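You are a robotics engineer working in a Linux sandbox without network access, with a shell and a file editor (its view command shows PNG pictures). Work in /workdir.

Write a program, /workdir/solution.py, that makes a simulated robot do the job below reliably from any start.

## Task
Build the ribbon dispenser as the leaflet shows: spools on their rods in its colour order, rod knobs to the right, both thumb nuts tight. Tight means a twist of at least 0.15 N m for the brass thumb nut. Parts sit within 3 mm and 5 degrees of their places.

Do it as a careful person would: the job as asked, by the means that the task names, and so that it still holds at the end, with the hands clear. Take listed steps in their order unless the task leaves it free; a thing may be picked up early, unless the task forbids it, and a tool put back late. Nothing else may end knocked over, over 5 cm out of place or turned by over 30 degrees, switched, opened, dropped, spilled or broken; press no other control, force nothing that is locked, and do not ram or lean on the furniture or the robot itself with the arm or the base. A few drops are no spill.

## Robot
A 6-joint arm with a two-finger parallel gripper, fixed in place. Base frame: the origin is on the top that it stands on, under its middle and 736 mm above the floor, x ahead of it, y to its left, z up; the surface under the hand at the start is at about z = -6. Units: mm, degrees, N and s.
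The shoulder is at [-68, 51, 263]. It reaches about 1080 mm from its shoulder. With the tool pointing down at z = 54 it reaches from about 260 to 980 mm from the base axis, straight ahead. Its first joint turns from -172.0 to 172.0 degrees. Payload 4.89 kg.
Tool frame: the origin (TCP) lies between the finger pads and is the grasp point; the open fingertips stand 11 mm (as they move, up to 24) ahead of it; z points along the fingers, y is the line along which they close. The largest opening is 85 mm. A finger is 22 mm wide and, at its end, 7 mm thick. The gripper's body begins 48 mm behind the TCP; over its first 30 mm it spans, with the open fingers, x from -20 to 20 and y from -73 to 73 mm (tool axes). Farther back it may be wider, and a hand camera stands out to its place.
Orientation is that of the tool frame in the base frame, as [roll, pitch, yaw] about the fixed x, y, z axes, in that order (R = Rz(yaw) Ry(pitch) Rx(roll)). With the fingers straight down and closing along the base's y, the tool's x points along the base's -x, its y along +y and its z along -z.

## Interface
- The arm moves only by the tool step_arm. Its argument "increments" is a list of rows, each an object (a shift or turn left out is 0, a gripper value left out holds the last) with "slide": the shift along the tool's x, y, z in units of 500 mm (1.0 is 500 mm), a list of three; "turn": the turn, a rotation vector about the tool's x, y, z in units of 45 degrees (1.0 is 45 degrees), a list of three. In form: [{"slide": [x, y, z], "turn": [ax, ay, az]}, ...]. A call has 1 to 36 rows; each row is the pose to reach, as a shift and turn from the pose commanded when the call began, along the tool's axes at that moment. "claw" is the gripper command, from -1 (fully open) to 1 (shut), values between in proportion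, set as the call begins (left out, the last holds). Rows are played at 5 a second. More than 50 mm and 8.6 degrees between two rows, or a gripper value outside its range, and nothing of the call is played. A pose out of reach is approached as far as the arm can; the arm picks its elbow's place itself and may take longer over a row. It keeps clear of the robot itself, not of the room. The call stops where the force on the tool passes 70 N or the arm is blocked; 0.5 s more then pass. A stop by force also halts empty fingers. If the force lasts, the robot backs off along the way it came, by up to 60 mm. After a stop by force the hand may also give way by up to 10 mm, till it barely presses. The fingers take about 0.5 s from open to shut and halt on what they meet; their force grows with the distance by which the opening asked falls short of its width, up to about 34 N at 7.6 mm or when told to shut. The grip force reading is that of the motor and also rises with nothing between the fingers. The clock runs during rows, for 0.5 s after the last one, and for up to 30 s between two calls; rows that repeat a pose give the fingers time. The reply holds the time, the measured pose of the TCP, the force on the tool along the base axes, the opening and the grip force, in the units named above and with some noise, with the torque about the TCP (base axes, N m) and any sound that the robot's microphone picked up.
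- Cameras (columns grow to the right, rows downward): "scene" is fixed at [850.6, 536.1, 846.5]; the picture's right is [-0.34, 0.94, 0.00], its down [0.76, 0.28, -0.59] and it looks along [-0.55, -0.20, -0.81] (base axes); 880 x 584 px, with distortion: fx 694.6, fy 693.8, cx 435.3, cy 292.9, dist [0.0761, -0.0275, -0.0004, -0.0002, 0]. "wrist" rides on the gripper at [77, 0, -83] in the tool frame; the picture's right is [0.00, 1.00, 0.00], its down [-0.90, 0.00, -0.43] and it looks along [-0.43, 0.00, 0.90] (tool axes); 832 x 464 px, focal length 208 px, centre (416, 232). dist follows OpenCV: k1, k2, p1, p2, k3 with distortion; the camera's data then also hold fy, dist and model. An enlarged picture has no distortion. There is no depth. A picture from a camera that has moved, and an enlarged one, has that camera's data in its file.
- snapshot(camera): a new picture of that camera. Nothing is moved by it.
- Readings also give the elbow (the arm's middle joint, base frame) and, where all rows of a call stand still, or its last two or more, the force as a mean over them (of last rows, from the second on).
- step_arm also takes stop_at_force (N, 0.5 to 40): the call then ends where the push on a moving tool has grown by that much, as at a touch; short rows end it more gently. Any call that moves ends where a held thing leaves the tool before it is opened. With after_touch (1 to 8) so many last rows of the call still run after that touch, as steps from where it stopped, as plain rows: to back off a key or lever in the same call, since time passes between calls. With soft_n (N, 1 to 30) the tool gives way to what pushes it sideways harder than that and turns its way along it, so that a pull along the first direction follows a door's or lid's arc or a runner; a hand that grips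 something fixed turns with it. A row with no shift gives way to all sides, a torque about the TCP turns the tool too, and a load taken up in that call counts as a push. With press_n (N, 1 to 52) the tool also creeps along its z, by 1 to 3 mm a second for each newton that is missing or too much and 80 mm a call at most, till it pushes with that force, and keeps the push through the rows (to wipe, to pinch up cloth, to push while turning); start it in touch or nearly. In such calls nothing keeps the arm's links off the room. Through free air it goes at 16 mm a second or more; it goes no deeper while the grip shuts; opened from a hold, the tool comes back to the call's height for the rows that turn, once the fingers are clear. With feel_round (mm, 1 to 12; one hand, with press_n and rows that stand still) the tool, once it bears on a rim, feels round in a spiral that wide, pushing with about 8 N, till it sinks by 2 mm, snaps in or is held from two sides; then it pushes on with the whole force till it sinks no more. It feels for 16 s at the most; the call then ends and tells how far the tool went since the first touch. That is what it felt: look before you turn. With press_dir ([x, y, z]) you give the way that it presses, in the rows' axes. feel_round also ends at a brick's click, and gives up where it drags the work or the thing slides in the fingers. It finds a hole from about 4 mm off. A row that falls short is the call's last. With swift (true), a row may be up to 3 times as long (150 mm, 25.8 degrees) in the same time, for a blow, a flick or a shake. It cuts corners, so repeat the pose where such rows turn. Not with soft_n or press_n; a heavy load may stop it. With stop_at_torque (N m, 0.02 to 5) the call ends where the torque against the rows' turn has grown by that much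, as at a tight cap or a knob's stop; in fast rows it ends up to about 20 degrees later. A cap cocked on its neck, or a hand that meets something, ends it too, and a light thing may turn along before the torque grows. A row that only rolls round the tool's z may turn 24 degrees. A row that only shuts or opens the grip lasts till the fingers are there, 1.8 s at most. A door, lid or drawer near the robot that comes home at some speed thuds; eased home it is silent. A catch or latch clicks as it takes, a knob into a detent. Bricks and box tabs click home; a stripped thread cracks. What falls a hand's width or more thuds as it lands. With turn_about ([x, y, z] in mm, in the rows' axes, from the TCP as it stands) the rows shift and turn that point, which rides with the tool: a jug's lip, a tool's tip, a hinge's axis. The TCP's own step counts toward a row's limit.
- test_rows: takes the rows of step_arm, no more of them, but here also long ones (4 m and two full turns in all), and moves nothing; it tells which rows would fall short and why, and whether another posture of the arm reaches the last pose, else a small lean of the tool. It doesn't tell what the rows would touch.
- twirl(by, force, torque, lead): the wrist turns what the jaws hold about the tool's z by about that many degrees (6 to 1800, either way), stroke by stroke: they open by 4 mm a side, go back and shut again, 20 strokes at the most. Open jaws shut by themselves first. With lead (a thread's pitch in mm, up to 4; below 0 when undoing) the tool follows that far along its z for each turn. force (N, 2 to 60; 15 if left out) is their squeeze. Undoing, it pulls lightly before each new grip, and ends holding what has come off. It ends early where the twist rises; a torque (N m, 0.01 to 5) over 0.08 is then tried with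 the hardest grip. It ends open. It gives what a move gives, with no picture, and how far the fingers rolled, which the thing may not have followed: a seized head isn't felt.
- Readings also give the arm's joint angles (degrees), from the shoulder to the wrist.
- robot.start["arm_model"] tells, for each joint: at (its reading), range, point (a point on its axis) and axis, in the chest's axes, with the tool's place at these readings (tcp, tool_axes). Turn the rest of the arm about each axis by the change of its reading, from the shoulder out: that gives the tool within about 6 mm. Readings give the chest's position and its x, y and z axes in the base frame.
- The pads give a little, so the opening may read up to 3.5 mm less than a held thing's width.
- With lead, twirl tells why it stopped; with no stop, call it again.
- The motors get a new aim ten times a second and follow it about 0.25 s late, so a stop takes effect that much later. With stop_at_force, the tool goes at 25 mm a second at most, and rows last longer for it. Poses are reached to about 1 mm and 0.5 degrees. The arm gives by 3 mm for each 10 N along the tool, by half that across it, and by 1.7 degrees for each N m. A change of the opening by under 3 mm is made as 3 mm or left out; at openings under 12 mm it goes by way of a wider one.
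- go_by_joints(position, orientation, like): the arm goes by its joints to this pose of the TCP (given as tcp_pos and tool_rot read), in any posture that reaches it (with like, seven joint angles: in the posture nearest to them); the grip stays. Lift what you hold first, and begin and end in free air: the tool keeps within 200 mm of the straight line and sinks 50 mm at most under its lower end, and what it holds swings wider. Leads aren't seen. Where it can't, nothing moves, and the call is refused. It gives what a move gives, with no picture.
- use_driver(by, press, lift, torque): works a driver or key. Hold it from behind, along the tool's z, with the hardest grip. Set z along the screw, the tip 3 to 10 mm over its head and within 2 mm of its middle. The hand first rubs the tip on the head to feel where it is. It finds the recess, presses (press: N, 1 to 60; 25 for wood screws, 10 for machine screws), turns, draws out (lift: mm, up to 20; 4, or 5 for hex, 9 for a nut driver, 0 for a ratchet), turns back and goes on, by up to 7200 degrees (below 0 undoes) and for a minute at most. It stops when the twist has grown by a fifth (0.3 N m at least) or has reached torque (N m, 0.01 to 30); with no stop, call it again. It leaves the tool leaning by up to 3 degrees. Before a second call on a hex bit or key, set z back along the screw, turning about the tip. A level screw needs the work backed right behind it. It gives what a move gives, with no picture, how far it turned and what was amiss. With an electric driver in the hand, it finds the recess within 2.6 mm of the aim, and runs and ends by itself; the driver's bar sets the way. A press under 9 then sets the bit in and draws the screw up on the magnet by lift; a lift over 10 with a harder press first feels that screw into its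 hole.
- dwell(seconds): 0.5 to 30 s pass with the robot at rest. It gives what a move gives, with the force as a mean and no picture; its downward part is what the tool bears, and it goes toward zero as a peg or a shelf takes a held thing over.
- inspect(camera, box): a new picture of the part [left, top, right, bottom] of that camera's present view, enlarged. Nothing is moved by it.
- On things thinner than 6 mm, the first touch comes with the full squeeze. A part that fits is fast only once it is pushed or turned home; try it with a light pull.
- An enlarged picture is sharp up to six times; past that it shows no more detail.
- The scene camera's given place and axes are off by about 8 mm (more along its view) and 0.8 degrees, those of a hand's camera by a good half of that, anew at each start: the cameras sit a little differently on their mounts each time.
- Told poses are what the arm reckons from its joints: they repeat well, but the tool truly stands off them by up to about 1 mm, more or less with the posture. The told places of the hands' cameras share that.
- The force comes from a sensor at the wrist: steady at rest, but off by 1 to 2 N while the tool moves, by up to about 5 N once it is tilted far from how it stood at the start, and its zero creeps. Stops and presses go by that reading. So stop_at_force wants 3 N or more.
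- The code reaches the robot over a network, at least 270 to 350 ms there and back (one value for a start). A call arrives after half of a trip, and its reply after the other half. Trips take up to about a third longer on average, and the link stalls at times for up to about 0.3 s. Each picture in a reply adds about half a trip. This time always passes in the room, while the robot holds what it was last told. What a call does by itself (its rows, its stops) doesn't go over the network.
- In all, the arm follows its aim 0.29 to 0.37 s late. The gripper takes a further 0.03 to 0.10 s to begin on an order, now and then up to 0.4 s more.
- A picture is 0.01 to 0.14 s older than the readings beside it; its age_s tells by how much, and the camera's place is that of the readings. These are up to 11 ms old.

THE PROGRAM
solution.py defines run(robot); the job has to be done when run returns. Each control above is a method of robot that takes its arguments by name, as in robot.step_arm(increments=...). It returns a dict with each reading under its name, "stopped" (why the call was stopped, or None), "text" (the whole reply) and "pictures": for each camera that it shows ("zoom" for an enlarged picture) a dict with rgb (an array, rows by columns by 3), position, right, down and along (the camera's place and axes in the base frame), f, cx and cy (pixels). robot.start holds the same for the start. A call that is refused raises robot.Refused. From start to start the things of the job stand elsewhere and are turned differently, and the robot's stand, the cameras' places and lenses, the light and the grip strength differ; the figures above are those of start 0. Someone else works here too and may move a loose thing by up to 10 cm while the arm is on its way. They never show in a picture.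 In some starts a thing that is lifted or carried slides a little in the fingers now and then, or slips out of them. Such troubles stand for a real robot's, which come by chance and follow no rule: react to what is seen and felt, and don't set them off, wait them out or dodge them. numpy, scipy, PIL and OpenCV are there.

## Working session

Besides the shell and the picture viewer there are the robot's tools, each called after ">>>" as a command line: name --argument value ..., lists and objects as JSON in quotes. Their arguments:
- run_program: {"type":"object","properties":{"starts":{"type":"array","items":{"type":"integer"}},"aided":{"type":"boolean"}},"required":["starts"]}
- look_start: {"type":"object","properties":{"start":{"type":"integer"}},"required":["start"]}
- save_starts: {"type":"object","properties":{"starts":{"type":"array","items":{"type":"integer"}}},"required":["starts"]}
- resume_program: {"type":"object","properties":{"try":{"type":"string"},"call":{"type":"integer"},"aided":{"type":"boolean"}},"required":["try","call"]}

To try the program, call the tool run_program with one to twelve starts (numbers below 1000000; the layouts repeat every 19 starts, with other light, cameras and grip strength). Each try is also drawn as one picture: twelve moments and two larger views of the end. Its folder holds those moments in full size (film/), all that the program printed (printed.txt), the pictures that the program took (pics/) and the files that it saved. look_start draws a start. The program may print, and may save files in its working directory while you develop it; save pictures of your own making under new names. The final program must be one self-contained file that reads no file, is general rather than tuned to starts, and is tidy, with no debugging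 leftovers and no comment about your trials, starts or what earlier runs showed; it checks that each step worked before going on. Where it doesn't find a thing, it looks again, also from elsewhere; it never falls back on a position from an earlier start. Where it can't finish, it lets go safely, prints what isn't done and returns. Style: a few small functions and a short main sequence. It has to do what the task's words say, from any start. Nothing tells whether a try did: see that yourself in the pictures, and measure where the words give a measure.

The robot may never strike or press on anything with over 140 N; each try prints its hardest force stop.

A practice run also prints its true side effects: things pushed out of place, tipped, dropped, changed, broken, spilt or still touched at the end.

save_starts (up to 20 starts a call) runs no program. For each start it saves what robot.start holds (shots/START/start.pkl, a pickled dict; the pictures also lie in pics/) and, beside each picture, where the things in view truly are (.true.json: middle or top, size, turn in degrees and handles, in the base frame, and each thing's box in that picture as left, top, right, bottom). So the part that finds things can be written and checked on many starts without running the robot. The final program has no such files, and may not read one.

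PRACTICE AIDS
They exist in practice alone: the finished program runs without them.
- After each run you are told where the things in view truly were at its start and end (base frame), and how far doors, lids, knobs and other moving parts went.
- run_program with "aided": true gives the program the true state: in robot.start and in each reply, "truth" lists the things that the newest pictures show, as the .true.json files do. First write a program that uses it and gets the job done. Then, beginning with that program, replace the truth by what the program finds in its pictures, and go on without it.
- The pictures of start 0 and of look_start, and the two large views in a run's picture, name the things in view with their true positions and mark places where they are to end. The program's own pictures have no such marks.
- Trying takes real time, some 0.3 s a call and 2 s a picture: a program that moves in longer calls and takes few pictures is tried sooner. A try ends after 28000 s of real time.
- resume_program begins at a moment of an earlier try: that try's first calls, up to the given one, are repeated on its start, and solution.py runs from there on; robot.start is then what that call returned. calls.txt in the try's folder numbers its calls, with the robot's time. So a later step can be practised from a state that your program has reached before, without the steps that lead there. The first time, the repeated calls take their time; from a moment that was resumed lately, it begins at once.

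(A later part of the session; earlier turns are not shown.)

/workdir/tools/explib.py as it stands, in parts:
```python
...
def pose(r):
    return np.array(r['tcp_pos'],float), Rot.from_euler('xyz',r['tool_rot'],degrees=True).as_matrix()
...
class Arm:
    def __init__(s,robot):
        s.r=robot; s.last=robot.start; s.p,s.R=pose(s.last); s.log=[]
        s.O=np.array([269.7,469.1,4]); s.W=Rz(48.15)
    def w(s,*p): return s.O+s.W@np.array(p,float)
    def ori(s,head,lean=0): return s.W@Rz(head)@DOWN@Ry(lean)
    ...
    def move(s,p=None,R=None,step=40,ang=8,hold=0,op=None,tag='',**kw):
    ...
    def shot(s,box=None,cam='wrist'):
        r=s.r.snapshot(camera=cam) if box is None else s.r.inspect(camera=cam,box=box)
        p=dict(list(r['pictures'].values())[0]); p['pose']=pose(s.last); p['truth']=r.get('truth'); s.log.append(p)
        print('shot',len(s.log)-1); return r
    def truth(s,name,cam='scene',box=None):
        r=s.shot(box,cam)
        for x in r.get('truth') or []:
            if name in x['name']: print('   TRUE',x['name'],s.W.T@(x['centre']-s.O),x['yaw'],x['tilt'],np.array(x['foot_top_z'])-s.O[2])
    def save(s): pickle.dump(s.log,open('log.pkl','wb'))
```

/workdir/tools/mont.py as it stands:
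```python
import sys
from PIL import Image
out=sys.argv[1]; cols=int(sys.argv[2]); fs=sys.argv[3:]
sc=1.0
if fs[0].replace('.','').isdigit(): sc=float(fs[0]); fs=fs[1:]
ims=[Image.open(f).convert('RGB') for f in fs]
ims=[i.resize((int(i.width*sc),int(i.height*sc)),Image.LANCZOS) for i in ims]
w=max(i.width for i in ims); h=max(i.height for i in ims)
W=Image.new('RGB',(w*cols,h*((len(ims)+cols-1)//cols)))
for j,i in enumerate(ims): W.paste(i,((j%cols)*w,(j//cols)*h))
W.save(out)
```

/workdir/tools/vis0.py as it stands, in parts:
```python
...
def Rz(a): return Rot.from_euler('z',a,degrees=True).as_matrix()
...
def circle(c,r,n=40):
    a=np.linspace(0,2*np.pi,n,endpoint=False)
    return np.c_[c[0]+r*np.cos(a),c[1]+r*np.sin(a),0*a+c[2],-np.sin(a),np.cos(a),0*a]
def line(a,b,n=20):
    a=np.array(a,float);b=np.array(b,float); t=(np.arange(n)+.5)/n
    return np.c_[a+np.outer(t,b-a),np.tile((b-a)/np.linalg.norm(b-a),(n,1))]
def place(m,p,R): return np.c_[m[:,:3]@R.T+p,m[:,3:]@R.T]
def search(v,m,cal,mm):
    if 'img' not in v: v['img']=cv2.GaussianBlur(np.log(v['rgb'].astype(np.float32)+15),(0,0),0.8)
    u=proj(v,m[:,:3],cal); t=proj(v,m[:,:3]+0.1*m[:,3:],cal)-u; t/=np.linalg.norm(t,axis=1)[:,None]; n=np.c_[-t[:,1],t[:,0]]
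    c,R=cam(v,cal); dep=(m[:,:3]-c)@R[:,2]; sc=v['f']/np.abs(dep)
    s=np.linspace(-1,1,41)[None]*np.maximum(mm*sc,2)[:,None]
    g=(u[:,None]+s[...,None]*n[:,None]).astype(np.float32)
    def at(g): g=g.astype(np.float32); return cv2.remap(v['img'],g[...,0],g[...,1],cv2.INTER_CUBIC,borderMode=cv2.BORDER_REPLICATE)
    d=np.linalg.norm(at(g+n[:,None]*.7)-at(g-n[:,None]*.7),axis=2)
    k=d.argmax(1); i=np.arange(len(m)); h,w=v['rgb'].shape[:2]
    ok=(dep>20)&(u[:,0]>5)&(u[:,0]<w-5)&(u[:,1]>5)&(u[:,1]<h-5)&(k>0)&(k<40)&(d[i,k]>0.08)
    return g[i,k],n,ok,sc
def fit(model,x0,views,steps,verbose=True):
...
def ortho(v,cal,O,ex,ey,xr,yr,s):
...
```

>>> run_program --starts '[1]' --aided true

```text
start 1: the program ran to its end; ended at 110 s after 68 calls; force stops 0; side effects: none; picture: runs/004_start1/film.png
truly, at the start (base frame, mm): green side panel middle [91.0, 360.0, 36.0], turned 48.0 degrees; green side panel middle [128.0, 401.0, 36.0], turned 48.0 degrees; spool rod middle [328.0, 610.0, 21.0], turned -132.0 degrees; spool rod middle [365.0, 651.0, 21.0], turned -132.0 degrees; pink ribbon spool middle [160.0, 258.0, 15.0], turned 48.0 degrees; red ribbon spool middle [482.0, 594.0, 15.0], turned 48.0 degrees; yellow ribbon spool middle [479.0, 462.0, 15.0], turned 48.0 degrees; teal ribbon spool middle [249.0, 246.0, 15.0], turned -18.0 degrees; purple ribbon spool middle [419.0, 523.0, 15.0], turned 48.0 degrees; blue ribbon spool middle [217.0, 328.0, 15.0], turned 48.0 degrees; guide bar middle [399.0, 695.0, 21.0], turned 138.0 degrees; brass thumb nut middle [338.0, 312.0, 12.0], turned -66.0 degrees; brass thumb nut middle [410.0, 425.0, 12.0], turned -107.0 degrees; dispenser base middle [269.0, 469.0, 29.0], turned 48.0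 degrees; cream work board middle [288.0, 452.0, 9.0], turned 48.0 degrees
truly, at the end (base frame, mm): green side panel middle [91.0, 360.0, 36.0], turned 48.0 degrees; green side panel middle [128.0, 401.0, 36.0], turned 48.0 degrees; spool rod middle [328.0, 610.0, 21.0], turned -132.0 degrees; spool rod middle [365.0, 651.0, 21.0], turned -132.0 degrees; pink ribbon spool middle [160.0, 258.0, 15.0], turned 48.0 degrees; red ribbon spool middle [482.0, 594.0, 15.0], turned 48.0 degrees; yellow ribbon spool middle [479.0, 462.0, 15.0], turned 48.0 degrees; teal ribbon spool middle [249.0, 246.0, 15.0], turned -18.0 degrees; purple ribbon spool middle [419.0, 523.0, 15.0], turned 48.0 degrees; blue ribbon spool middle [217.0, 328.0, 15.0], turned 48.0 degrees; guide bar middle [399.0, 695.0, 21.0], turned 138.0 degrees; brass thumb nut middle [338.0, 312.0, 12.0], turned -66.0 degrees; brass thumb nut middle [410.0, 425.0, 12.0], turned -107.0 degrees; cream work board middle [288.0, 452.0, 9.0], turned 48.0 degrees; dispenser base middle [264.0, 474.0, 29.0], turned 48.0 degrees; leaflet middle [100.0, 713.0, 131.0], turned 47.0 degrees
0.] F [0.65 0.18 0.7 ] T [-0.02  0.1   0.01] op 19.9 0.0 None t 81.6 ['mean force: [0.39, 0.34, 0.44]']
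up1 n1+3 at [  -9.58 -130.34   25.5 ] err [ 0.06 -0.22  0.3 ] [0. 0. 0.] F [ 0.7  -0.18  0.5 ] T [0.03 0.13 0.01] op 19.9 0.1 None t 83.5 ['mean force: [0.56, 0.51, 0.24]']
up1 n1+3 at [  -9.51 -130.28   26.3 ] err [ 0.13 -0.15  0.1 ] [0. 0. 0.] F [ 0.51  0.33 -0.2 ] T [-0.04  0.09  0.  ] op 19.9 0.0 None t 85.3 ['mean force: [0.03, 0.6, 0.19]']
 n1+3 at [ -10.4  -129.87   34.1 ] err [-0.4   0.13  0.1 ] [0. 0. 0.] F [ 0.   0.  -0.2] T [ 0.02  0.03 -0.01] op 19.9 0.0 None t 87.0 ['mean force: [0.22, 0.03, -0.28]']
 n1+4 at [ -10.75 -129.78   33.9 ] err [-0.75  0.22 -0.1 ] [-0.    0.1   0.05] F [ 0.45  0.54 -0.2 ] T [-0.06  0.08  0.  ] op 85.0 0.1 None t 89.1 ['mean force: [0.6, 0.36, -0.36]']
shot 14
touch85 n29+0 at [ -10.75 -129.78   32.7 ] err [-0.75  0.22 27.7 ] [0.1  0.1  0.05] F [0.82 0.73 0.6 ] T [-0.08  0.15  0.  ] op 85.0 0.1 stopped in row 5: the force on the tool changed by as much as was asked; the commanded pose now lies on the row's line, as far along as the tool got t 91.6 ["stopped in row 5: the force on the tool changed by as much as was asked; the commanded pose now lies on the row's line, as far along as the tool got"]
hold n1+3 at [ -10.75 -129.78   32.7 ] err [0. 0. 0.] [0. 0. 0.] F [0.94 0.3  0.5 ] T [-0.03  0.17  0.01] op 85.0 0.0 None t 93.4 ['mean force: [0.01, 0.81, 0.51]']
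up1 n1+3 at [ -10.69 -129.86   33.8 ] err [ 0.07 -0.07  0.1 ] [-0.1 -0.   0. ] F [0.6  0.67 0.1 ] T [-0.09  0.1  -0.01] op 85.0 0.0 None t 95.1 ['mean force: [0.13, 0.95, 0.0]']
up1 n1+3 at [ -10.68 -129.72   35.  ] err [0.07 0.07 0.3 ] [-0.1 -0.   0. ] F [ 0.42 -0.02  0.1 ] T [0.02 0.07 0.  ] op 85.0 0.0 None t 97.0 ['mean force: [0.32, 0.27, -0.06]']
 n1+3 at [  -9.86 -130.19   33.7 ] err [ 0.14 -0.19 -0.3 ] [-0.1 -0.   0. ] F [ 0.56 -0.17  0.2 ] T [0.02 0.1  0.02] op 85.0 0.0 None t 98.8 ['mean force: [0.36, 0.46, -0.07]']
 n8+0 at [   0.5  -100.38  120.2 ] err [ 0.5  -0.38  0.2 ] [-0.08 -0.31  0.25] F [ 0.89  0.66 -0.2 ] T [-0.07  0.14  0.  ] op 52.5 0.2 None t 101.4 []
 n5+2 at [  0.54 -99.53 119.8 ] err [ 0.54  0.47 -0.2 ] [-0.28 -0.06  0.05] F [ 1.18  2.13 -1.3 ] T [-0.32  0.09 -0.13] op 52.5 0.0 None t 103.8 ['mean force: [-0.51, 2.06, -0.51]']
shot 15
shot 16
 n10+2 at [  0.32 -99.73 120.4 ] err [0.32 0.27 0.4 ] [-0.16 -0.25  0.25] F [ 0.24 -4.62  1.  ] T [ 0.48 -0.08 -0.43] op 52.5 0.1 None t 108.2 ['mean force: [2.68, -2.74, 1.17]']
shot 17
shot 18
```

```bash
cd /workdir; d=$(ls -d runs/* | tail -1); cat $d/printed.txt | sed 's/ T \[[^]]*\]//'; ls $d/pics/*.png | xargs -n1 basename | tr '\n' ' '
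```

```text
 n10+0 at [ 59.95   0.67 140.  ] err [-0.05  0.67  0.  ] [ 0.    0.1  -0.15] F [0.58 0.25 0.1 ] op 85.0 0.0 None t 3.0 []
hold n1+0 at [ 59.99   0.17 140.2 ] err [-0.01  0.17  0.2 ] [ 0.    0.1  -0.15] F [0.8  0.31 0.3 ] op 85.0 0.0 None t 4.3 ['mean force: [0.33, 0.86, 0.23]']
hold n1+0 at [ 60.07   0.24 140.2 ] err [0.07 0.24 0.2 ] [ 0.    0.1  -0.15] F [0.73 0.38 0.2 ] op 85.0 0.1 None t 5.5 ['mean force: [0.32, 0.86, 0.23]']
hold n1+0 at [ 60.07   0.24 140.2 ] err [0.07 0.24 0.2 ] [ 0.    0.1  -0.15] F [0.8  0.45 0.2 ] op 85.0 0.1 None t 6.8 ['mean force: [0.33, 0.9, 0.24]']
hold n1+0 at [ 59.99   0.17 140.2 ] err [-0.01  0.17  0.2 ] [ 0.    0.1  -0.15] F [0.52 0.47 0.  ] op 85.0 0.1 None t 7.9 ['mean force: [0.31, 0.85, 0.22]']
shot 0
shot 1
shot 2
small n1+0 at [ 59.99   0.17 140.2 ] err [-0.31 -0.13  0.2 ] [ 0.    0.1  -0.15] F [1.07 0.15 0.4 ] op 85.0 0.0 None t 10.8 []
small n1+0 at [ 60.68   1.05 140.2 ] err [0.08 0.45 0.2 ] [ 0.    0.1  -0.15] F [ 0.91 -0.26 -0.2 ] op 85.0 0.1 None t 11.9 []
small n1+0 at [ 60.68   1.05 140.3 ] err [-0.22  0.15  0.3 ] [ 0.    0.1  -0.15] F [ 1.    0.09 -0.1 ] op 85.0 0.0 None t 13.1 []
small n1+0 at [ 61.07   1.81 140.1 ] err [-0.13  0.61  0.1 ] [ 0.    0.1  -0.15] F [0.93 0.16 0.2 ] op 85.0 0.1 None t 14.3 []
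small n1+0 at [ 60.54   1.06 140.  ] err [-0.36  0.16  0.  ] [ 0.1   0.1  -0.15] F [ 0.45 -0.8  -0.3 ] op 85.0 0.1 None t 15.5 []
small n1+0 at [ 60.54   1.06 140.1 ] err [-0.06  0.46  0.1 ] [ 0.    0.1  -0.15] F [ 0.95 -0.76 -0.1 ] op 85.0 0.0 None t 16.7 []
small n1+0 at [ 60.54   1.06 140.  ] err [0.24 0.76 0.  ] [ 0.    0.1  -0.15] F [ 0.68 -0.46 -0.4 ] op 85.0 0.1 None t 17.9 []
small n1+0 at [ 60.05  -0.05 140.  ] err [ 0.05 -0.05  0.  ] [ 0.1   0.1  -0.15] F [ 0.76 -0.25 -0.4 ] op 85.0 0.0 None t 19.1 []
 n12+2 at [ -0.3   49.94 139.7 ] err [-0.3  -0.06 -0.3 ] [-0.1  -0.2  -0.05] F [ 0.9 -0.4  0.5] op 85.0 0.1 None t 22.9 ['mean force: [0.8, 0.68, 0.39]']
hold n1+0 at [ -0.3   49.94 139.7 ] err [-0.3  -0.06 -0.3 ] [-0.1  -0.2  -0.05] F [ 1.18 -0.42  0.7 ] op 85.0 0.1 None t 24.1 ['mean force: [1.05, 0.61, 0.58]']
shot 3
shot 4
 n12+2 at [ -0.13   0.29 139.8 ] err [-0.13  0.29 -0.2 ] [-0.18 -0.1   0.03] F [-0.16 -2.97  0.9 ] op 85.0 0.1 None t 28.9 ['mean force: [2.1, -2.2, 0.62]']
hold n1+0 at [ -0.05   0.36 139.9 ] err [-0.05  0.36 -0.1 ] [-0.18 -0.1   0.03] F [-0.1  -3.04  0.9 ] op 85.0 0.0 None t 30.1 ['mean force: [2.12, -2.15, 0.71]']
shot 5
shot 6
 n7+4 at [ -0.36  -0.05 140.3 ] err [-0.36 -0.05  0.3 ] [-0.18 -0.    0.07] F [ 0.83  2.22 -0.3 ] op 85.0 0.1 None t 34.4 ['mean force: [-1.01, 2.2, -0.05]']
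hold n1+0 at [ -0.28   0.02 140.3 ] err [-0.28  0.02  0.3 ] [-0.18 -0.    0.07] F [ 1.18  2.13 -0.2 ] op 85.0 0.0 None t 35.6 ['mean force: [-1.06, 2.2, -0.41]']
shot 7
shot 8
 n12+4 at [  0.1  -49.58 140.2 ] err [0.1  0.42 0.2 ] [-0.2  -0.1   0.05] F [ 1.24  0.71 -0.2 ] op 85.0 0.0 None t 41.0 ['mean force: [0.27, 1.19, -0.27]']
hold n1+0 at [  0.04 -49.5  140.2 ] err [0.04 0.5  0.2 ] [-0.2  -0.1   0.05] F [ 0.95  0.58 -0.4 ] op 85.0 0.1 None t 42.2 ['mean force: [0.27, 1.24, -0.25]']
shot 9
shot 10
 n12+0 at [   0.22 -129.75   99.9 ] err [ 0.22  0.25 -0.1 ] [0.2  0.1  0.25] F [ 0.95  0.44 -0.4 ] op 52.1 0.0 None t 46.7 []
 n2+4 at [  -9.77 -129.84   34.7 ] err [0.23 0.16 0.7 ] [0.1  0.1  0.15] F [0.87 0.38 1.2 ] op 52.1 0.0 None t 48.9 ['mean force: [0.54, 0.64, 0.41]']
shot 11
touch52 n29+0 at [  -9.36 -130.14   20.9 ] err [ 0.64 -0.14 15.9 ] [0.1  0.1  0.15] F [-0.11  0.57  0.3 ] op 52.1 0.0 stopped in row 16: the force on the tool changed by as much as was asked; the commanded pose now lies on the row's line, as far along as the tool got t 53.6 ["stopped in row 16: the force on the tool changed by as much as was asked; the commanded pose now lies on the row's line, as far along as the tool got"]
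hold n1+3 at [  -9.43 -130.21   20.9 ] err [-0.07 -0.07  0.  ] [0. 0. 0.] F [-0.05  0.36  0.  ] op 52.1 0.0 None t 55.4 ['mean force: [-0.41, 0.39, 0.16]']
up1 n1+3 at [  -9.63 -129.99   21.7 ] err [-0.27  0.16 -0.2 ] [0. 0. 0.] F [-0.26  0.44 -0.7 ] op 52.1 0.0 None t 57.2 ['mean force: [-0.19, 0.37, -0.45]']
up1 n1+3 at [  -9.21 -130.01   22.8 ] err [ 0.15  0.13 -0.1 ] [0. 0. 0.] F [0.37 0.33 0.  ] op 52.1 0.0 None t 59.0 ['mean force: [0.19, 0.43, -0.07]']
 n1+3 at [ -10.6  -129.51   33.3 ] err [-0.6   0.49 -0.7 ] [0. 0. 0.] F [ 0.68 -0.46 -0.2 ] op 52.1 0.1 None t 60.7 ['mean force: [0.55, 0.36, -0.14]']
 n1+4 at [ -10.66 -129.43   33.3 ] err [-0.66  0.57 -0.7 ] [-0.1  -0.3   0.15] F [ 0.84 -0.19  0.1 ] op 0.0 28.3 None t 62.7 ['mean force: [0.84, 0.4, 0.0]']
shot 12
touch0 n29+0 at [ -10.53 -129.58   23.9 ] err [-0.53  0.42 18.9 ] [-0.1  -0.3   0.15] F [0.73 0.38 0.4 ] op 0.0 27.2 stopped in row 12: the force on the tool changed by as much as was asked; the commanded pose now lies on the row's line, as far along as the tool got t 66.5 ["stopped in row 12: the force on the tool changed by as much as was asked; the commanded pose now lies on the row's line, as far along as the tool got"]
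hold n1+3 at [ -10.53 -129.58   23.9 ] err [0. 0. 0.] [0. 0. 0.] F [ 0.71 -0.04  0.1 ] op 0.0 27.6 None t 68.3 ['mean force: [0.55, 0.7, 0.23]']
up1 n1+3 at [ -10.4  -129.73   25.  ] err [ 0.13 -0.15  0.1 ] [0. 0. 0.] F [ 0.37  0.33 -0.1 ] op 0.0 28.0 None t 70.1 ['mean force: [0.07, 0.46, 0.0]']
up1 n1+3 at [ -10.26 -129.74   26.  ] err [ 0.27 -0.16  0.1 ] [0. 0. 0.] F [ 0.07  0.07 -0.5 ] op 0.0 28.0 None t 71.9 ['mean force: [-0.03, 0.37, -0.48]']
 n1+3 at [  -9.71 -130.05   34.3 ] err [ 0.29 -0.05  0.3 ] [0. 0. 0.] F [ 0.23  0.34 -0.8 ] op 0.0 27.9 None t 73.6 ['mean force: [-0.08, 0.54, -0.75]']
 n1+4 at [  -9.64 -130.13   34.3 ] err [ 0.36 -0.13  0.3 ] [ 0.1   0.1  -0.35] F [ 0.58  0.25 -0.1 ] op 19.9 0.1 None t 75.9 ['mean force: [0.33, 0.62, 0.01]']
shot 13
touch20 n29+0 at [  -9.64 -130.13   24.2 ] err [ 0.36 -0.13 19.2 ] [ 0.1   0.1  -0.35] F [0.5  0.04 0.7 ] op 19.9 0.2 stopped in row 12: the force on the tool changed by as much as was asked; the commanded pose now lies on the row's line, as far along as the tool got t 79.7 ["stopped in row 12: the force on the tool changed by as much as was asked; the commanded pose now lies on the row's line, as far along as the tool got"]
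hold n1+3 at [  -9.57 -130.2    24.2 ] err [ 0.07 -0.07  0.  ] [0. 0. 0.] F [0.65 0.18 0.7 ] op 19.9 0.0 None t 81.6 ['mean force: [0.39, 0.34, 0.44]']
up1 n1+3 at [  -9.58 -130.34   25.5 ] err [ 0.06 -0.22  0.3 ] [0. 0. 0.] F [ 0.7  -0.18  0.5 ] op 19.9 0.1 None t 83.5 ['mean force: [0.56, 0.51, 0.24]']
up1 n1+3 at [  -9.51 -130.28   26.3 ] err [ 0.13 -0.15  0.1 ] [0. 0. 0.] F [ 0.51  0.33 -0.2 ] op 19.9 0.0 None t 85.3 ['mean force: [0.03, 0.6, 0.19]']
 n1+3 at [ -10.4  -129.87   34.1 ] err [-0.4   0.13  0.1 ] [0. 0. 0.] F [ 0.   0.  -0.2] op 19.9 0.0 None t 87.0 ['mean force: [0.22, 0.03, -0.28]']
 n1+4 at [ -10.75 -129.78   33.9 ] err [-0.75  0.22 -0.1 ] [-0.    0.1   0.05] F [ 0.45  0.54 -0.2 ] op 85.0 0.1 None t 89.1 ['mean force: [0.6, 0.36, -0.36]']
shot 14
touch85 n29+0 at [ -10.75 -129.78   32.7 ] err [-0.75  0.22 27.7 ] [0.1  0.1  0.05] F [0.82 0.73 0.6 ] op 85.0 0.1 stopped in row 5: the force on the tool changed by as much as was asked; the commanded pose now lies on the row's line, as far along as the tool got t 91.6 ["stopped in row 5: the force on the tool changed by as much as was asked; the commanded pose now lies on the row's line, as far along as the tool got"]
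hold n1+3 at [ -10.75 -129.78   32.7 ] err [0. 0. 0.] [0. 0. 0.] F [0.94 0.3  0.5 ] op 85.0 0.0 None t 93.4 ['mean force: [0.01, 0.81, 0.51]']
up1 n1+3 at [ -10.69 -129.86   33.8 ] err [ 0.07 -0.07  0.1 ] [-0.1 -0.   0. ] F [0.6  0.67 0.1 ] op 85.0 0.0 None t 95.1 ['mean force: [0.13, 0.95, 0.0]']
up1 n1+3 at [ -10.68 -129.72   35.  ] err [0.07 0.07 0.3 ] [-0.1 -0.   0. ] F [ 0.42 -0.02  0.1 ] op 85.0 0.0 None t 97.0 ['mean force: [0.32, 0.27, -0.06]']
 n1+3 at [  -9.86 -130.19   33.7 ] err [ 0.14 -0.19 -0.3 ] [-0.1 -0.   0. ] F [ 0.56 -0.17  0.2 ] op 85.0 0.0 None t 98.8 ['mean force: [0.36, 0.46, -0.07]']
 n8+0 at [   0.5  -100.38  120.2 ] err [ 0.5  -0.38  0.2 ] [-0.08 -0.31  0.25] F [ 0.89  0.66 -0.2 ] op 52.5 0.2 None t 101.4 []
 n5+2 at [  0.54 -99.53 119.8 ] err [ 0.54  0.47 -0.2 ] [-0.28 -0.06  0.05] F [ 1.18  2.13 -1.3 ] op 52.5 0.0 None t 103.8 ['mean force: [-0.51, 2.06, -0.51]']
shot 15
shot 16
 n10+2 at [  0.32 -99.73 120.4 ] err [0.32 0.27 0.4 ] [-0.16 -0.25  0.25] F [ 0.24 -4.62  1.  ] op 52.5 0.1 None t 108.2 ['mean force: [2.68, -2.74, 1.17]']
shot 17
shot 18
000_scene.png 000_wrist.png 007_wrist.png 008_zoom.png 009_zoom.png 023_wrist.png 024_zoom.png 028_wrist.png 029_zoom.png 033_wrist.png 034_zoom.png 038_wrist.png 039_zoom.png 043_zoom.png 052_zoom.png 061_zoom.png 070_zoom.png 081_scene.png 082_zoom.png 084_scene.png 085_zoom.png 
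```

```bash
cd /workdir; sed -i "s/np.log(v\['rgb'\].astype(np.float32)+15)/(v['rgb'].astype(np.float32)\/128)**GAM/; s/^def Rz/GAM=1.0\ndef Rz/" tools/vis0.py; cat > /tmp/c2.py <<'E'
import sys; sys.path.insert(0,'/workdir/tools')
from vis0 import *
from PIL import Image
np.set_printoptions(suppress=True,linewidth=200)
L=pickle.load(open('/workdir/runs/004_start1/log.pkl','rb'))
V=[L[i] for i in (1,4,6,8,10)]
sp=np.array([[160,258],[482,594],[479,462],[249,246],[419,523],[217,328]],float)
def model(x):
    cal=x[:6]; 
    c=[(-75,-90,0),(75,-90,0),(75,90,0),(-75,90,0)]
    base=np.vstack([line(c[i],c[(i+1)%4],40) for i in range(4)])
    ms=[place(base,x[6:9],Rz(x[9]))]
    return cal,np.vstack(ms)
x=fit(model,[0]*6+[269,469,24,48],V,[12,8,4,2,1,1]); print(x.round(2))
x2=fit(model,x,[L[i] for i in (0,3,5,7,9)],[2,1,1]); print(x2.round(2))
def model2(y):
    cal,b=model(y); ms=[b]
    for k in range(6):
        for r in y[11:13]: ms.append(circle([*y[13+2*k:15+2*k],y[10]],r))
    return np.r_[cal,y[25]],np.vstack(ms)
y=fit(model2,[*x,x[8]+2,11,23.7,*sp.ravel(),0],L[:11],[2,1,1,.7]); print(y.round(2))
np.save('/tmp/y.npy',y)
cal=y[:6]; W=Rz(y[9]); O=y[6:9]
for i in range(11):
    def m3(d):
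        c,m=model(x); return c,place(m,d,np.eye(3))
    print(i,fit(m3,[0,0,0],[L[i]],[1,.7],False).round(2))
E
python3 /tmp/c2.py; cd runs/004_start1/pics; python3 /workdir/tools/mont.py /tmp/a.png 2 082_zoom.png 085_zoom.png 043_zoom.png 061_zoom.png 007_wrist.png 009_zoom.png
```

```text
12 498 0.2078315499848145
8 614 0.10579633990235962
4 614 0.09909363227088576
2 608 0.10866847204684794
1 608 0.10169551405223311
1 608 0.10067045793856311
[  7.42  -3.97   8.43   0.35   0.02   0.12 269.81 469.03  25.83  48.01]
2 750 0.14825545967651194
1 748 0.13517663247354034
1 749 0.13521865660865579
[  6.58  -3.56   7.81   0.34   0.25   0.11 269.81 469.05  26.56  48.12]
2 3627 0.13709192671539075
1 3603 0.13010132036798996
1 3599 0.12410009281145296
0.7 3605 0.12643251814183998
[  7.18  -4.12   8.91   0.31   0.08   0.14 269.78 469.    25.5   48.    26.55  11.06  23.84 160.65 258.02 483.02 593.85 479.05 462.35 249.12 245.6  419.31 523.06 217.08 328.23  -0.15]
0 [-0.1  -0.29 -0.22]
1 [-0.06 -0.21 -0.23]
2 [-0.09 -0.31 -0.27]
3 [-0.06 -0.11  0.36]
4 [-0.01 -0.02  0.01]
5 [-0.02 -0.4   0.07]
6 [-0.06  0.1  -0.5 ]
7 [ 0.22  0.22 -0.02]
8 [0.06 0.1  0.08]
9 [-0.1   0.2  -0.13]
10 [-0.03  0.05 -0.09]
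```

View /tmp/a.png

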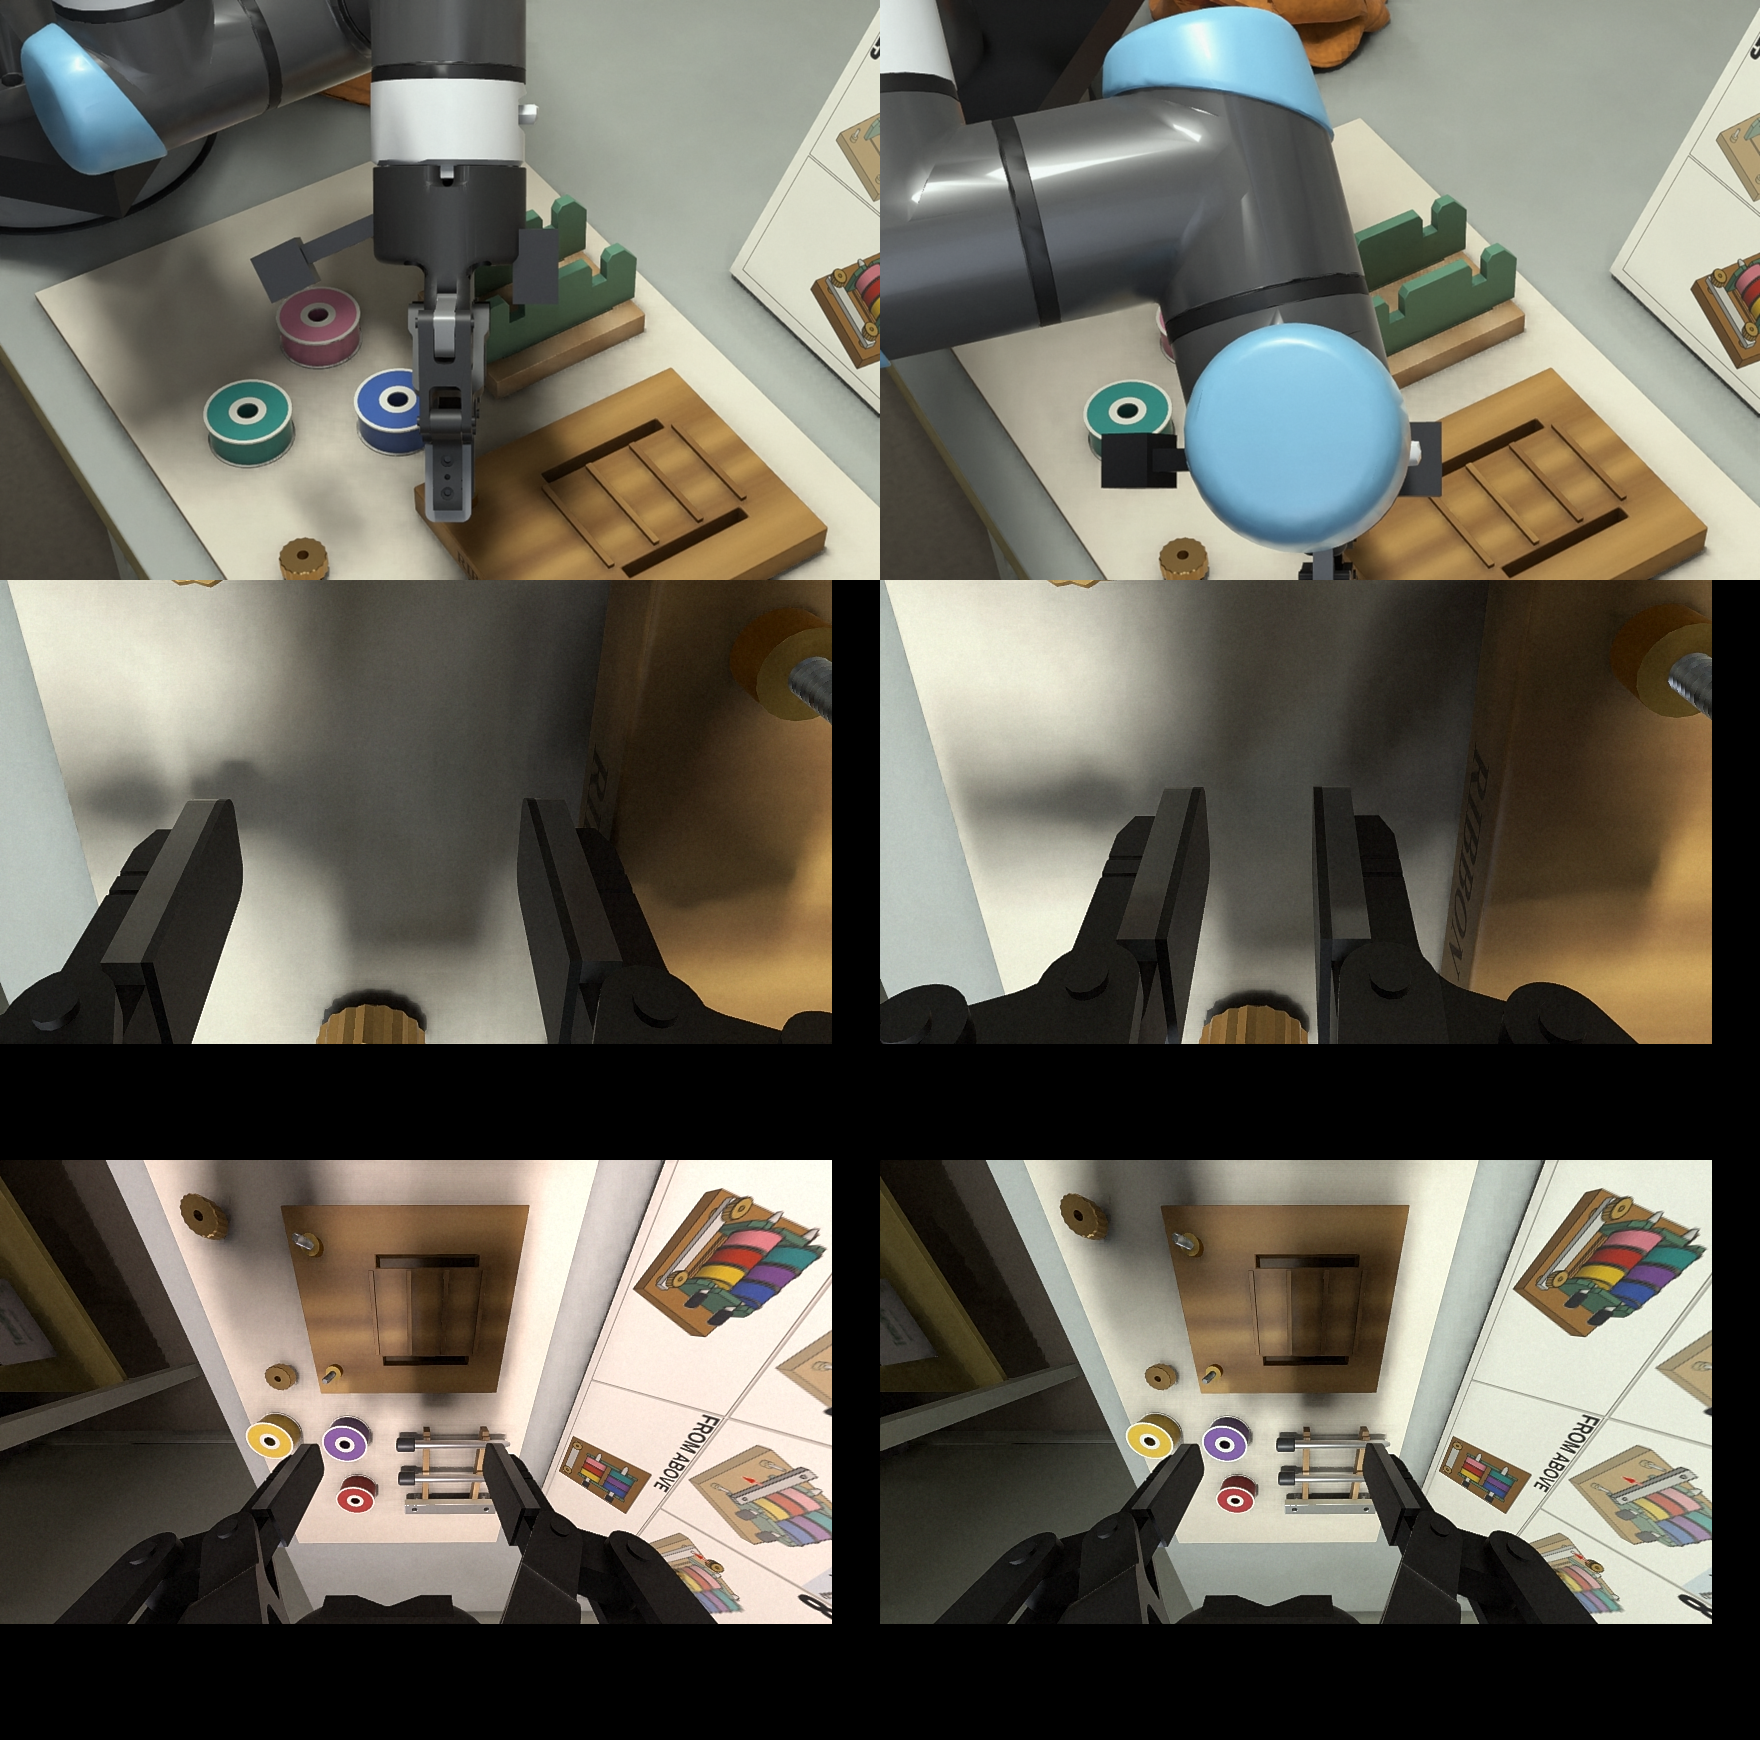

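```bash
cd /workdir; cat > /tmp/c3.py <<'E'
import sys; sys.path.insert(0,'/workdir/tools')
from vis0 import *
from PIL import Image
np.set_printoptions(suppress=True,linewidth=200)
L=pickle.load(open('/workdir/runs/003_start1/log.pkl','rb'))
L2=pickle.load(open('/workdir/runs/004_start1/log.pkl','rb'))
y=np.load('/tmp/y.npy'); cal=np.r_[y[:6],y[25]]; W=Rz(y[9]); O0=np.array([y[6],y[7],4.3])
ims=[ortho(L[20],cal,O0+W@[-204,60,0],W[:,1],W[:,2],(-65,65),(0,70),7),
 ortho(L[22],cal,O0+W@[144,50,17],W[:,1],-W[:,0],(-70,70),(-15,15),7),
 ortho(L[24],cal,O0+W@[255,55,21],W[:,1],-W[:,0],(-70,70),(-15,15),7),
 ortho(L[7],cal,O0+W@[0,0,29],W[:,0],W[:,1],(-70,70),(-85,-50),7),
 ortho(L[7],cal,O0+W@[0,0,50],W[:,0],W[:,1],(-70,70),(-85,-50),7),
 ortho(L2[10],cal,O0+W@[0,0,29],W[:,0],W[:,1],(-70,70),(-85,-50),7),
 ortho(L2[1],cal,O0+W@[0,0,29],W[:,0],W[:,1],(-70,70),(-85,-50),7),
]
ims2=[ortho(L[18],cal,O0+W@[0,0,61],W[:,1],-W[:,0],(-10,110),(130,215),7),
 ortho(L[4],cal,O0+W@[0,0,21.2],W[:,1],-W[:,0],(-40,80),(20,55),7),
 ortho(L[11],cal,O0+W@[0,0,21.2],W[:,1],-W[:,0],(-40,80),(20,55),7),
 ortho(L[7],cal,O0+W@[0,0,21.2],W[:,1],-W[:,0],(-40,80),(20,55),7),
 ortho(L[7],cal,O0+W@[0,0,21.2],W[:,1],-W[:,0],(-40,80),(-55,-20),7),
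 ortho(L[1],cal,O0+W@[-71,-156,15],W[:,0],W[:,1],(-40,80),(-20,20),7),
]
def st(ims):
    w=max(i.shape[1] for i in ims)
    return np.vstack([np.pad(i,((0,5),(0,w-i.shape[1]),(0,0))) for i in ims])
a,b=st(ims),st(ims2); h=max(len(a),len(b))
Image.fromarray(np.hstack([np.pad(i,((0,h-len(i)),(0,0),(0,0))) for i in (a,b)])).save('/tmp/a.png')
E
python3 /tmp/c3.py
```

```text
(no output)
```

View /tmp/a.png

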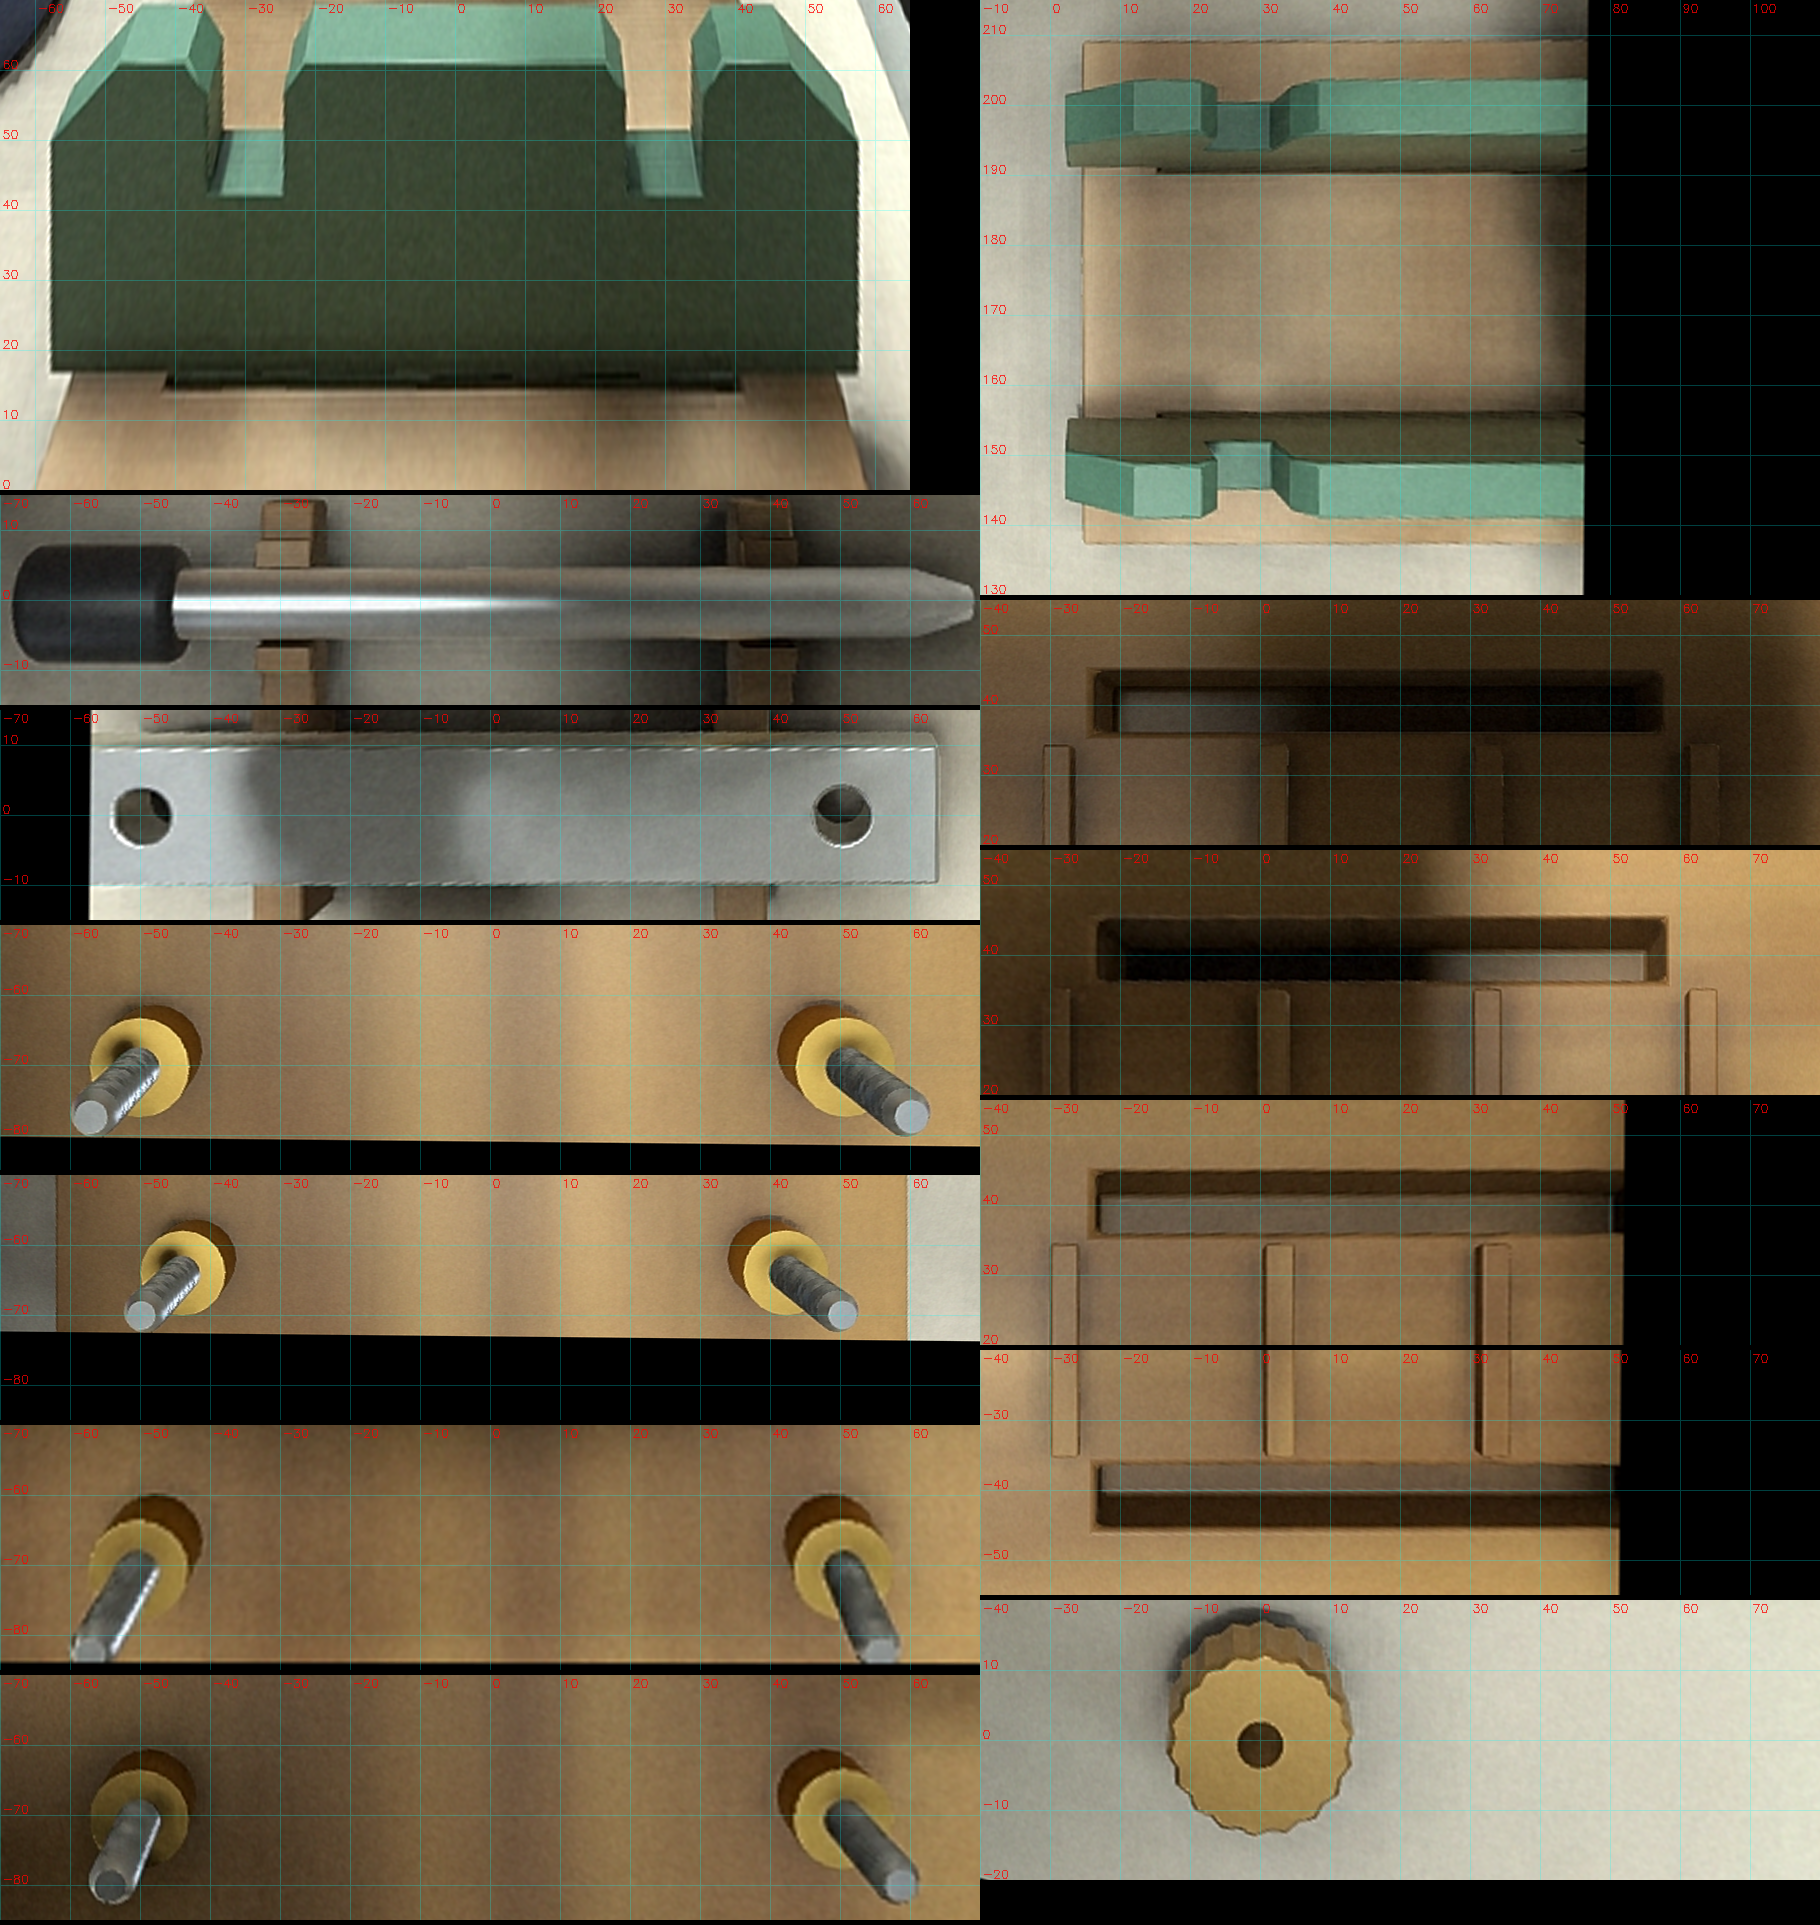

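```bash
cd /workdir; sed -i 's/s.O=np.array(\[269.7,469.1,4\]); s.W=Rz(48.15)/s.O=np.array([269.8,469.0,4.2]); s.W=Rz(48.0)/; s/r\[.stopped.\],.t.,/bool(r["stopped"]),"t",/' tools/explib.py; cat >> tools/explib.py <<'E'
    def fine(s,p,R,**kw):
        s.move(p,R,hold=2,**kw)
        for i in range(3):
            p1,R1=pose(s.last)
            if np.abs(p1-p).max()<.35: break
            s.move(s.p+0.8*(p-p1),R,hold=1,tag='  fix')
def tip(o): return np.sqrt(57.15**2-(o/2-6)**2)-33
def Rx(a): return Rot.from_euler('x',a,degrees=True).as_matrix()
def spool(a,xy,X,Y,head=90,spot=(-10,-160),lean=0):
    B=[250,200,600,430]
    R=a.ori(head,45); off=np.array([-11,0,tip(52)])
    c=a.w(*xy,3); p=c-R@off
    a.move(p+[0,0,90],R,op=72); a.move(p+[0,0,30]); a.move(p,hold=1,step=10); a.shot([216,130,616,353])
    a.move(op=0,hold=1,tag='close'); a.shot([216,130,616,353])
    a.move(p+[0,0,70]); a.shot([216,130,616,353])
    inh=R.T@(a.w(*xy,11)-p); R2=a.ori(90,-45)
    p2=a.w(*spot,26)-R2@inh
    a.move(p2+[0,0,50],R2); a.shot([216,130,616,353]); a.truth('ribbon',box=B)
    a.move(p2+[0,0,6]);a.move(p2-[0,0,4],step=1,stop_at_force=4,tag='stand')
    a.move(op=66,hold=1); a.shot([216,130,616,353])
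    a.move(a.p+[0,0,45])
    R3=a.ori(90,0)@Rx(lean); off=np.array([0,0,tip(52)-5])
    p3=a.w(*spot,26)-R3@off
    a.move(p3+[0,0,45],R3,hold=1); a.shot([216,130,616,353]); a.fine(p3,R3,step=15); a.shot([216,130,616,353]); a.move(op=0,hold=1,tag='close')
    a.move(p3+[0,0,90]); a.shot([216,130,616,353])
    R4=a.ori(180,0)@Rx(lean); p4=a.w(X,Y,47)-R4@off
    a.move(p4+[0,0,70],R4); a.fine(p4+[0,0,56],R4); a.shot([216,130,616,353])
    a.move(p4-[0,0,4],step=2.5,stop_at_force=4,tag='place'); a.shot([370,230,570,390],'scene')
    a.move(op=57,hold=1); a.move(a.p-R4[:,2]*60,step=10); a.truth('ribbon',box=[370,230,570,390])
E
cat tools/explib.py > solution.py; cat >> solution.py <<'E'
def run(robot):
    a=Arm(robot)
    R=a.ori(270)
    for (x,y),X in (((-145,60),40.5),((-199.8,59.8),-40.5)):
        a.move(a.w(x,y,110),R,op=30); a.fine(a.w(x,y,61),R,step=15); a.shot([216,60,616,283]); a.move(op=0,hold=1,tag='close')
        a.move(a.w(x,y,95),step=6,hold=2,tag='lift'); a.shot([216,100,616,323]); a.shot([385,160,515,280],'scene')
        a.move(a.w(X,17,95)); a.fine(a.w(X,17,84),R); a.shot([216,100,616,323]); a.shot([370,230,570,390],'scene')
        a.move(a.p-[0,0,24],step=1,stop_at_force=6,tag='insert')
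        a.move(a.p-[0,0,8],step=1,stop_at_force=15,tag='insert')
        a.move(op=30,hold=1); a.move(a.w(X,17,110)); a.truth('e ',box=[370,230,570,390])
    spool(a,(-179.8,-134.1),-24,47)
    a.save()
E
```

```text
(no output)
```

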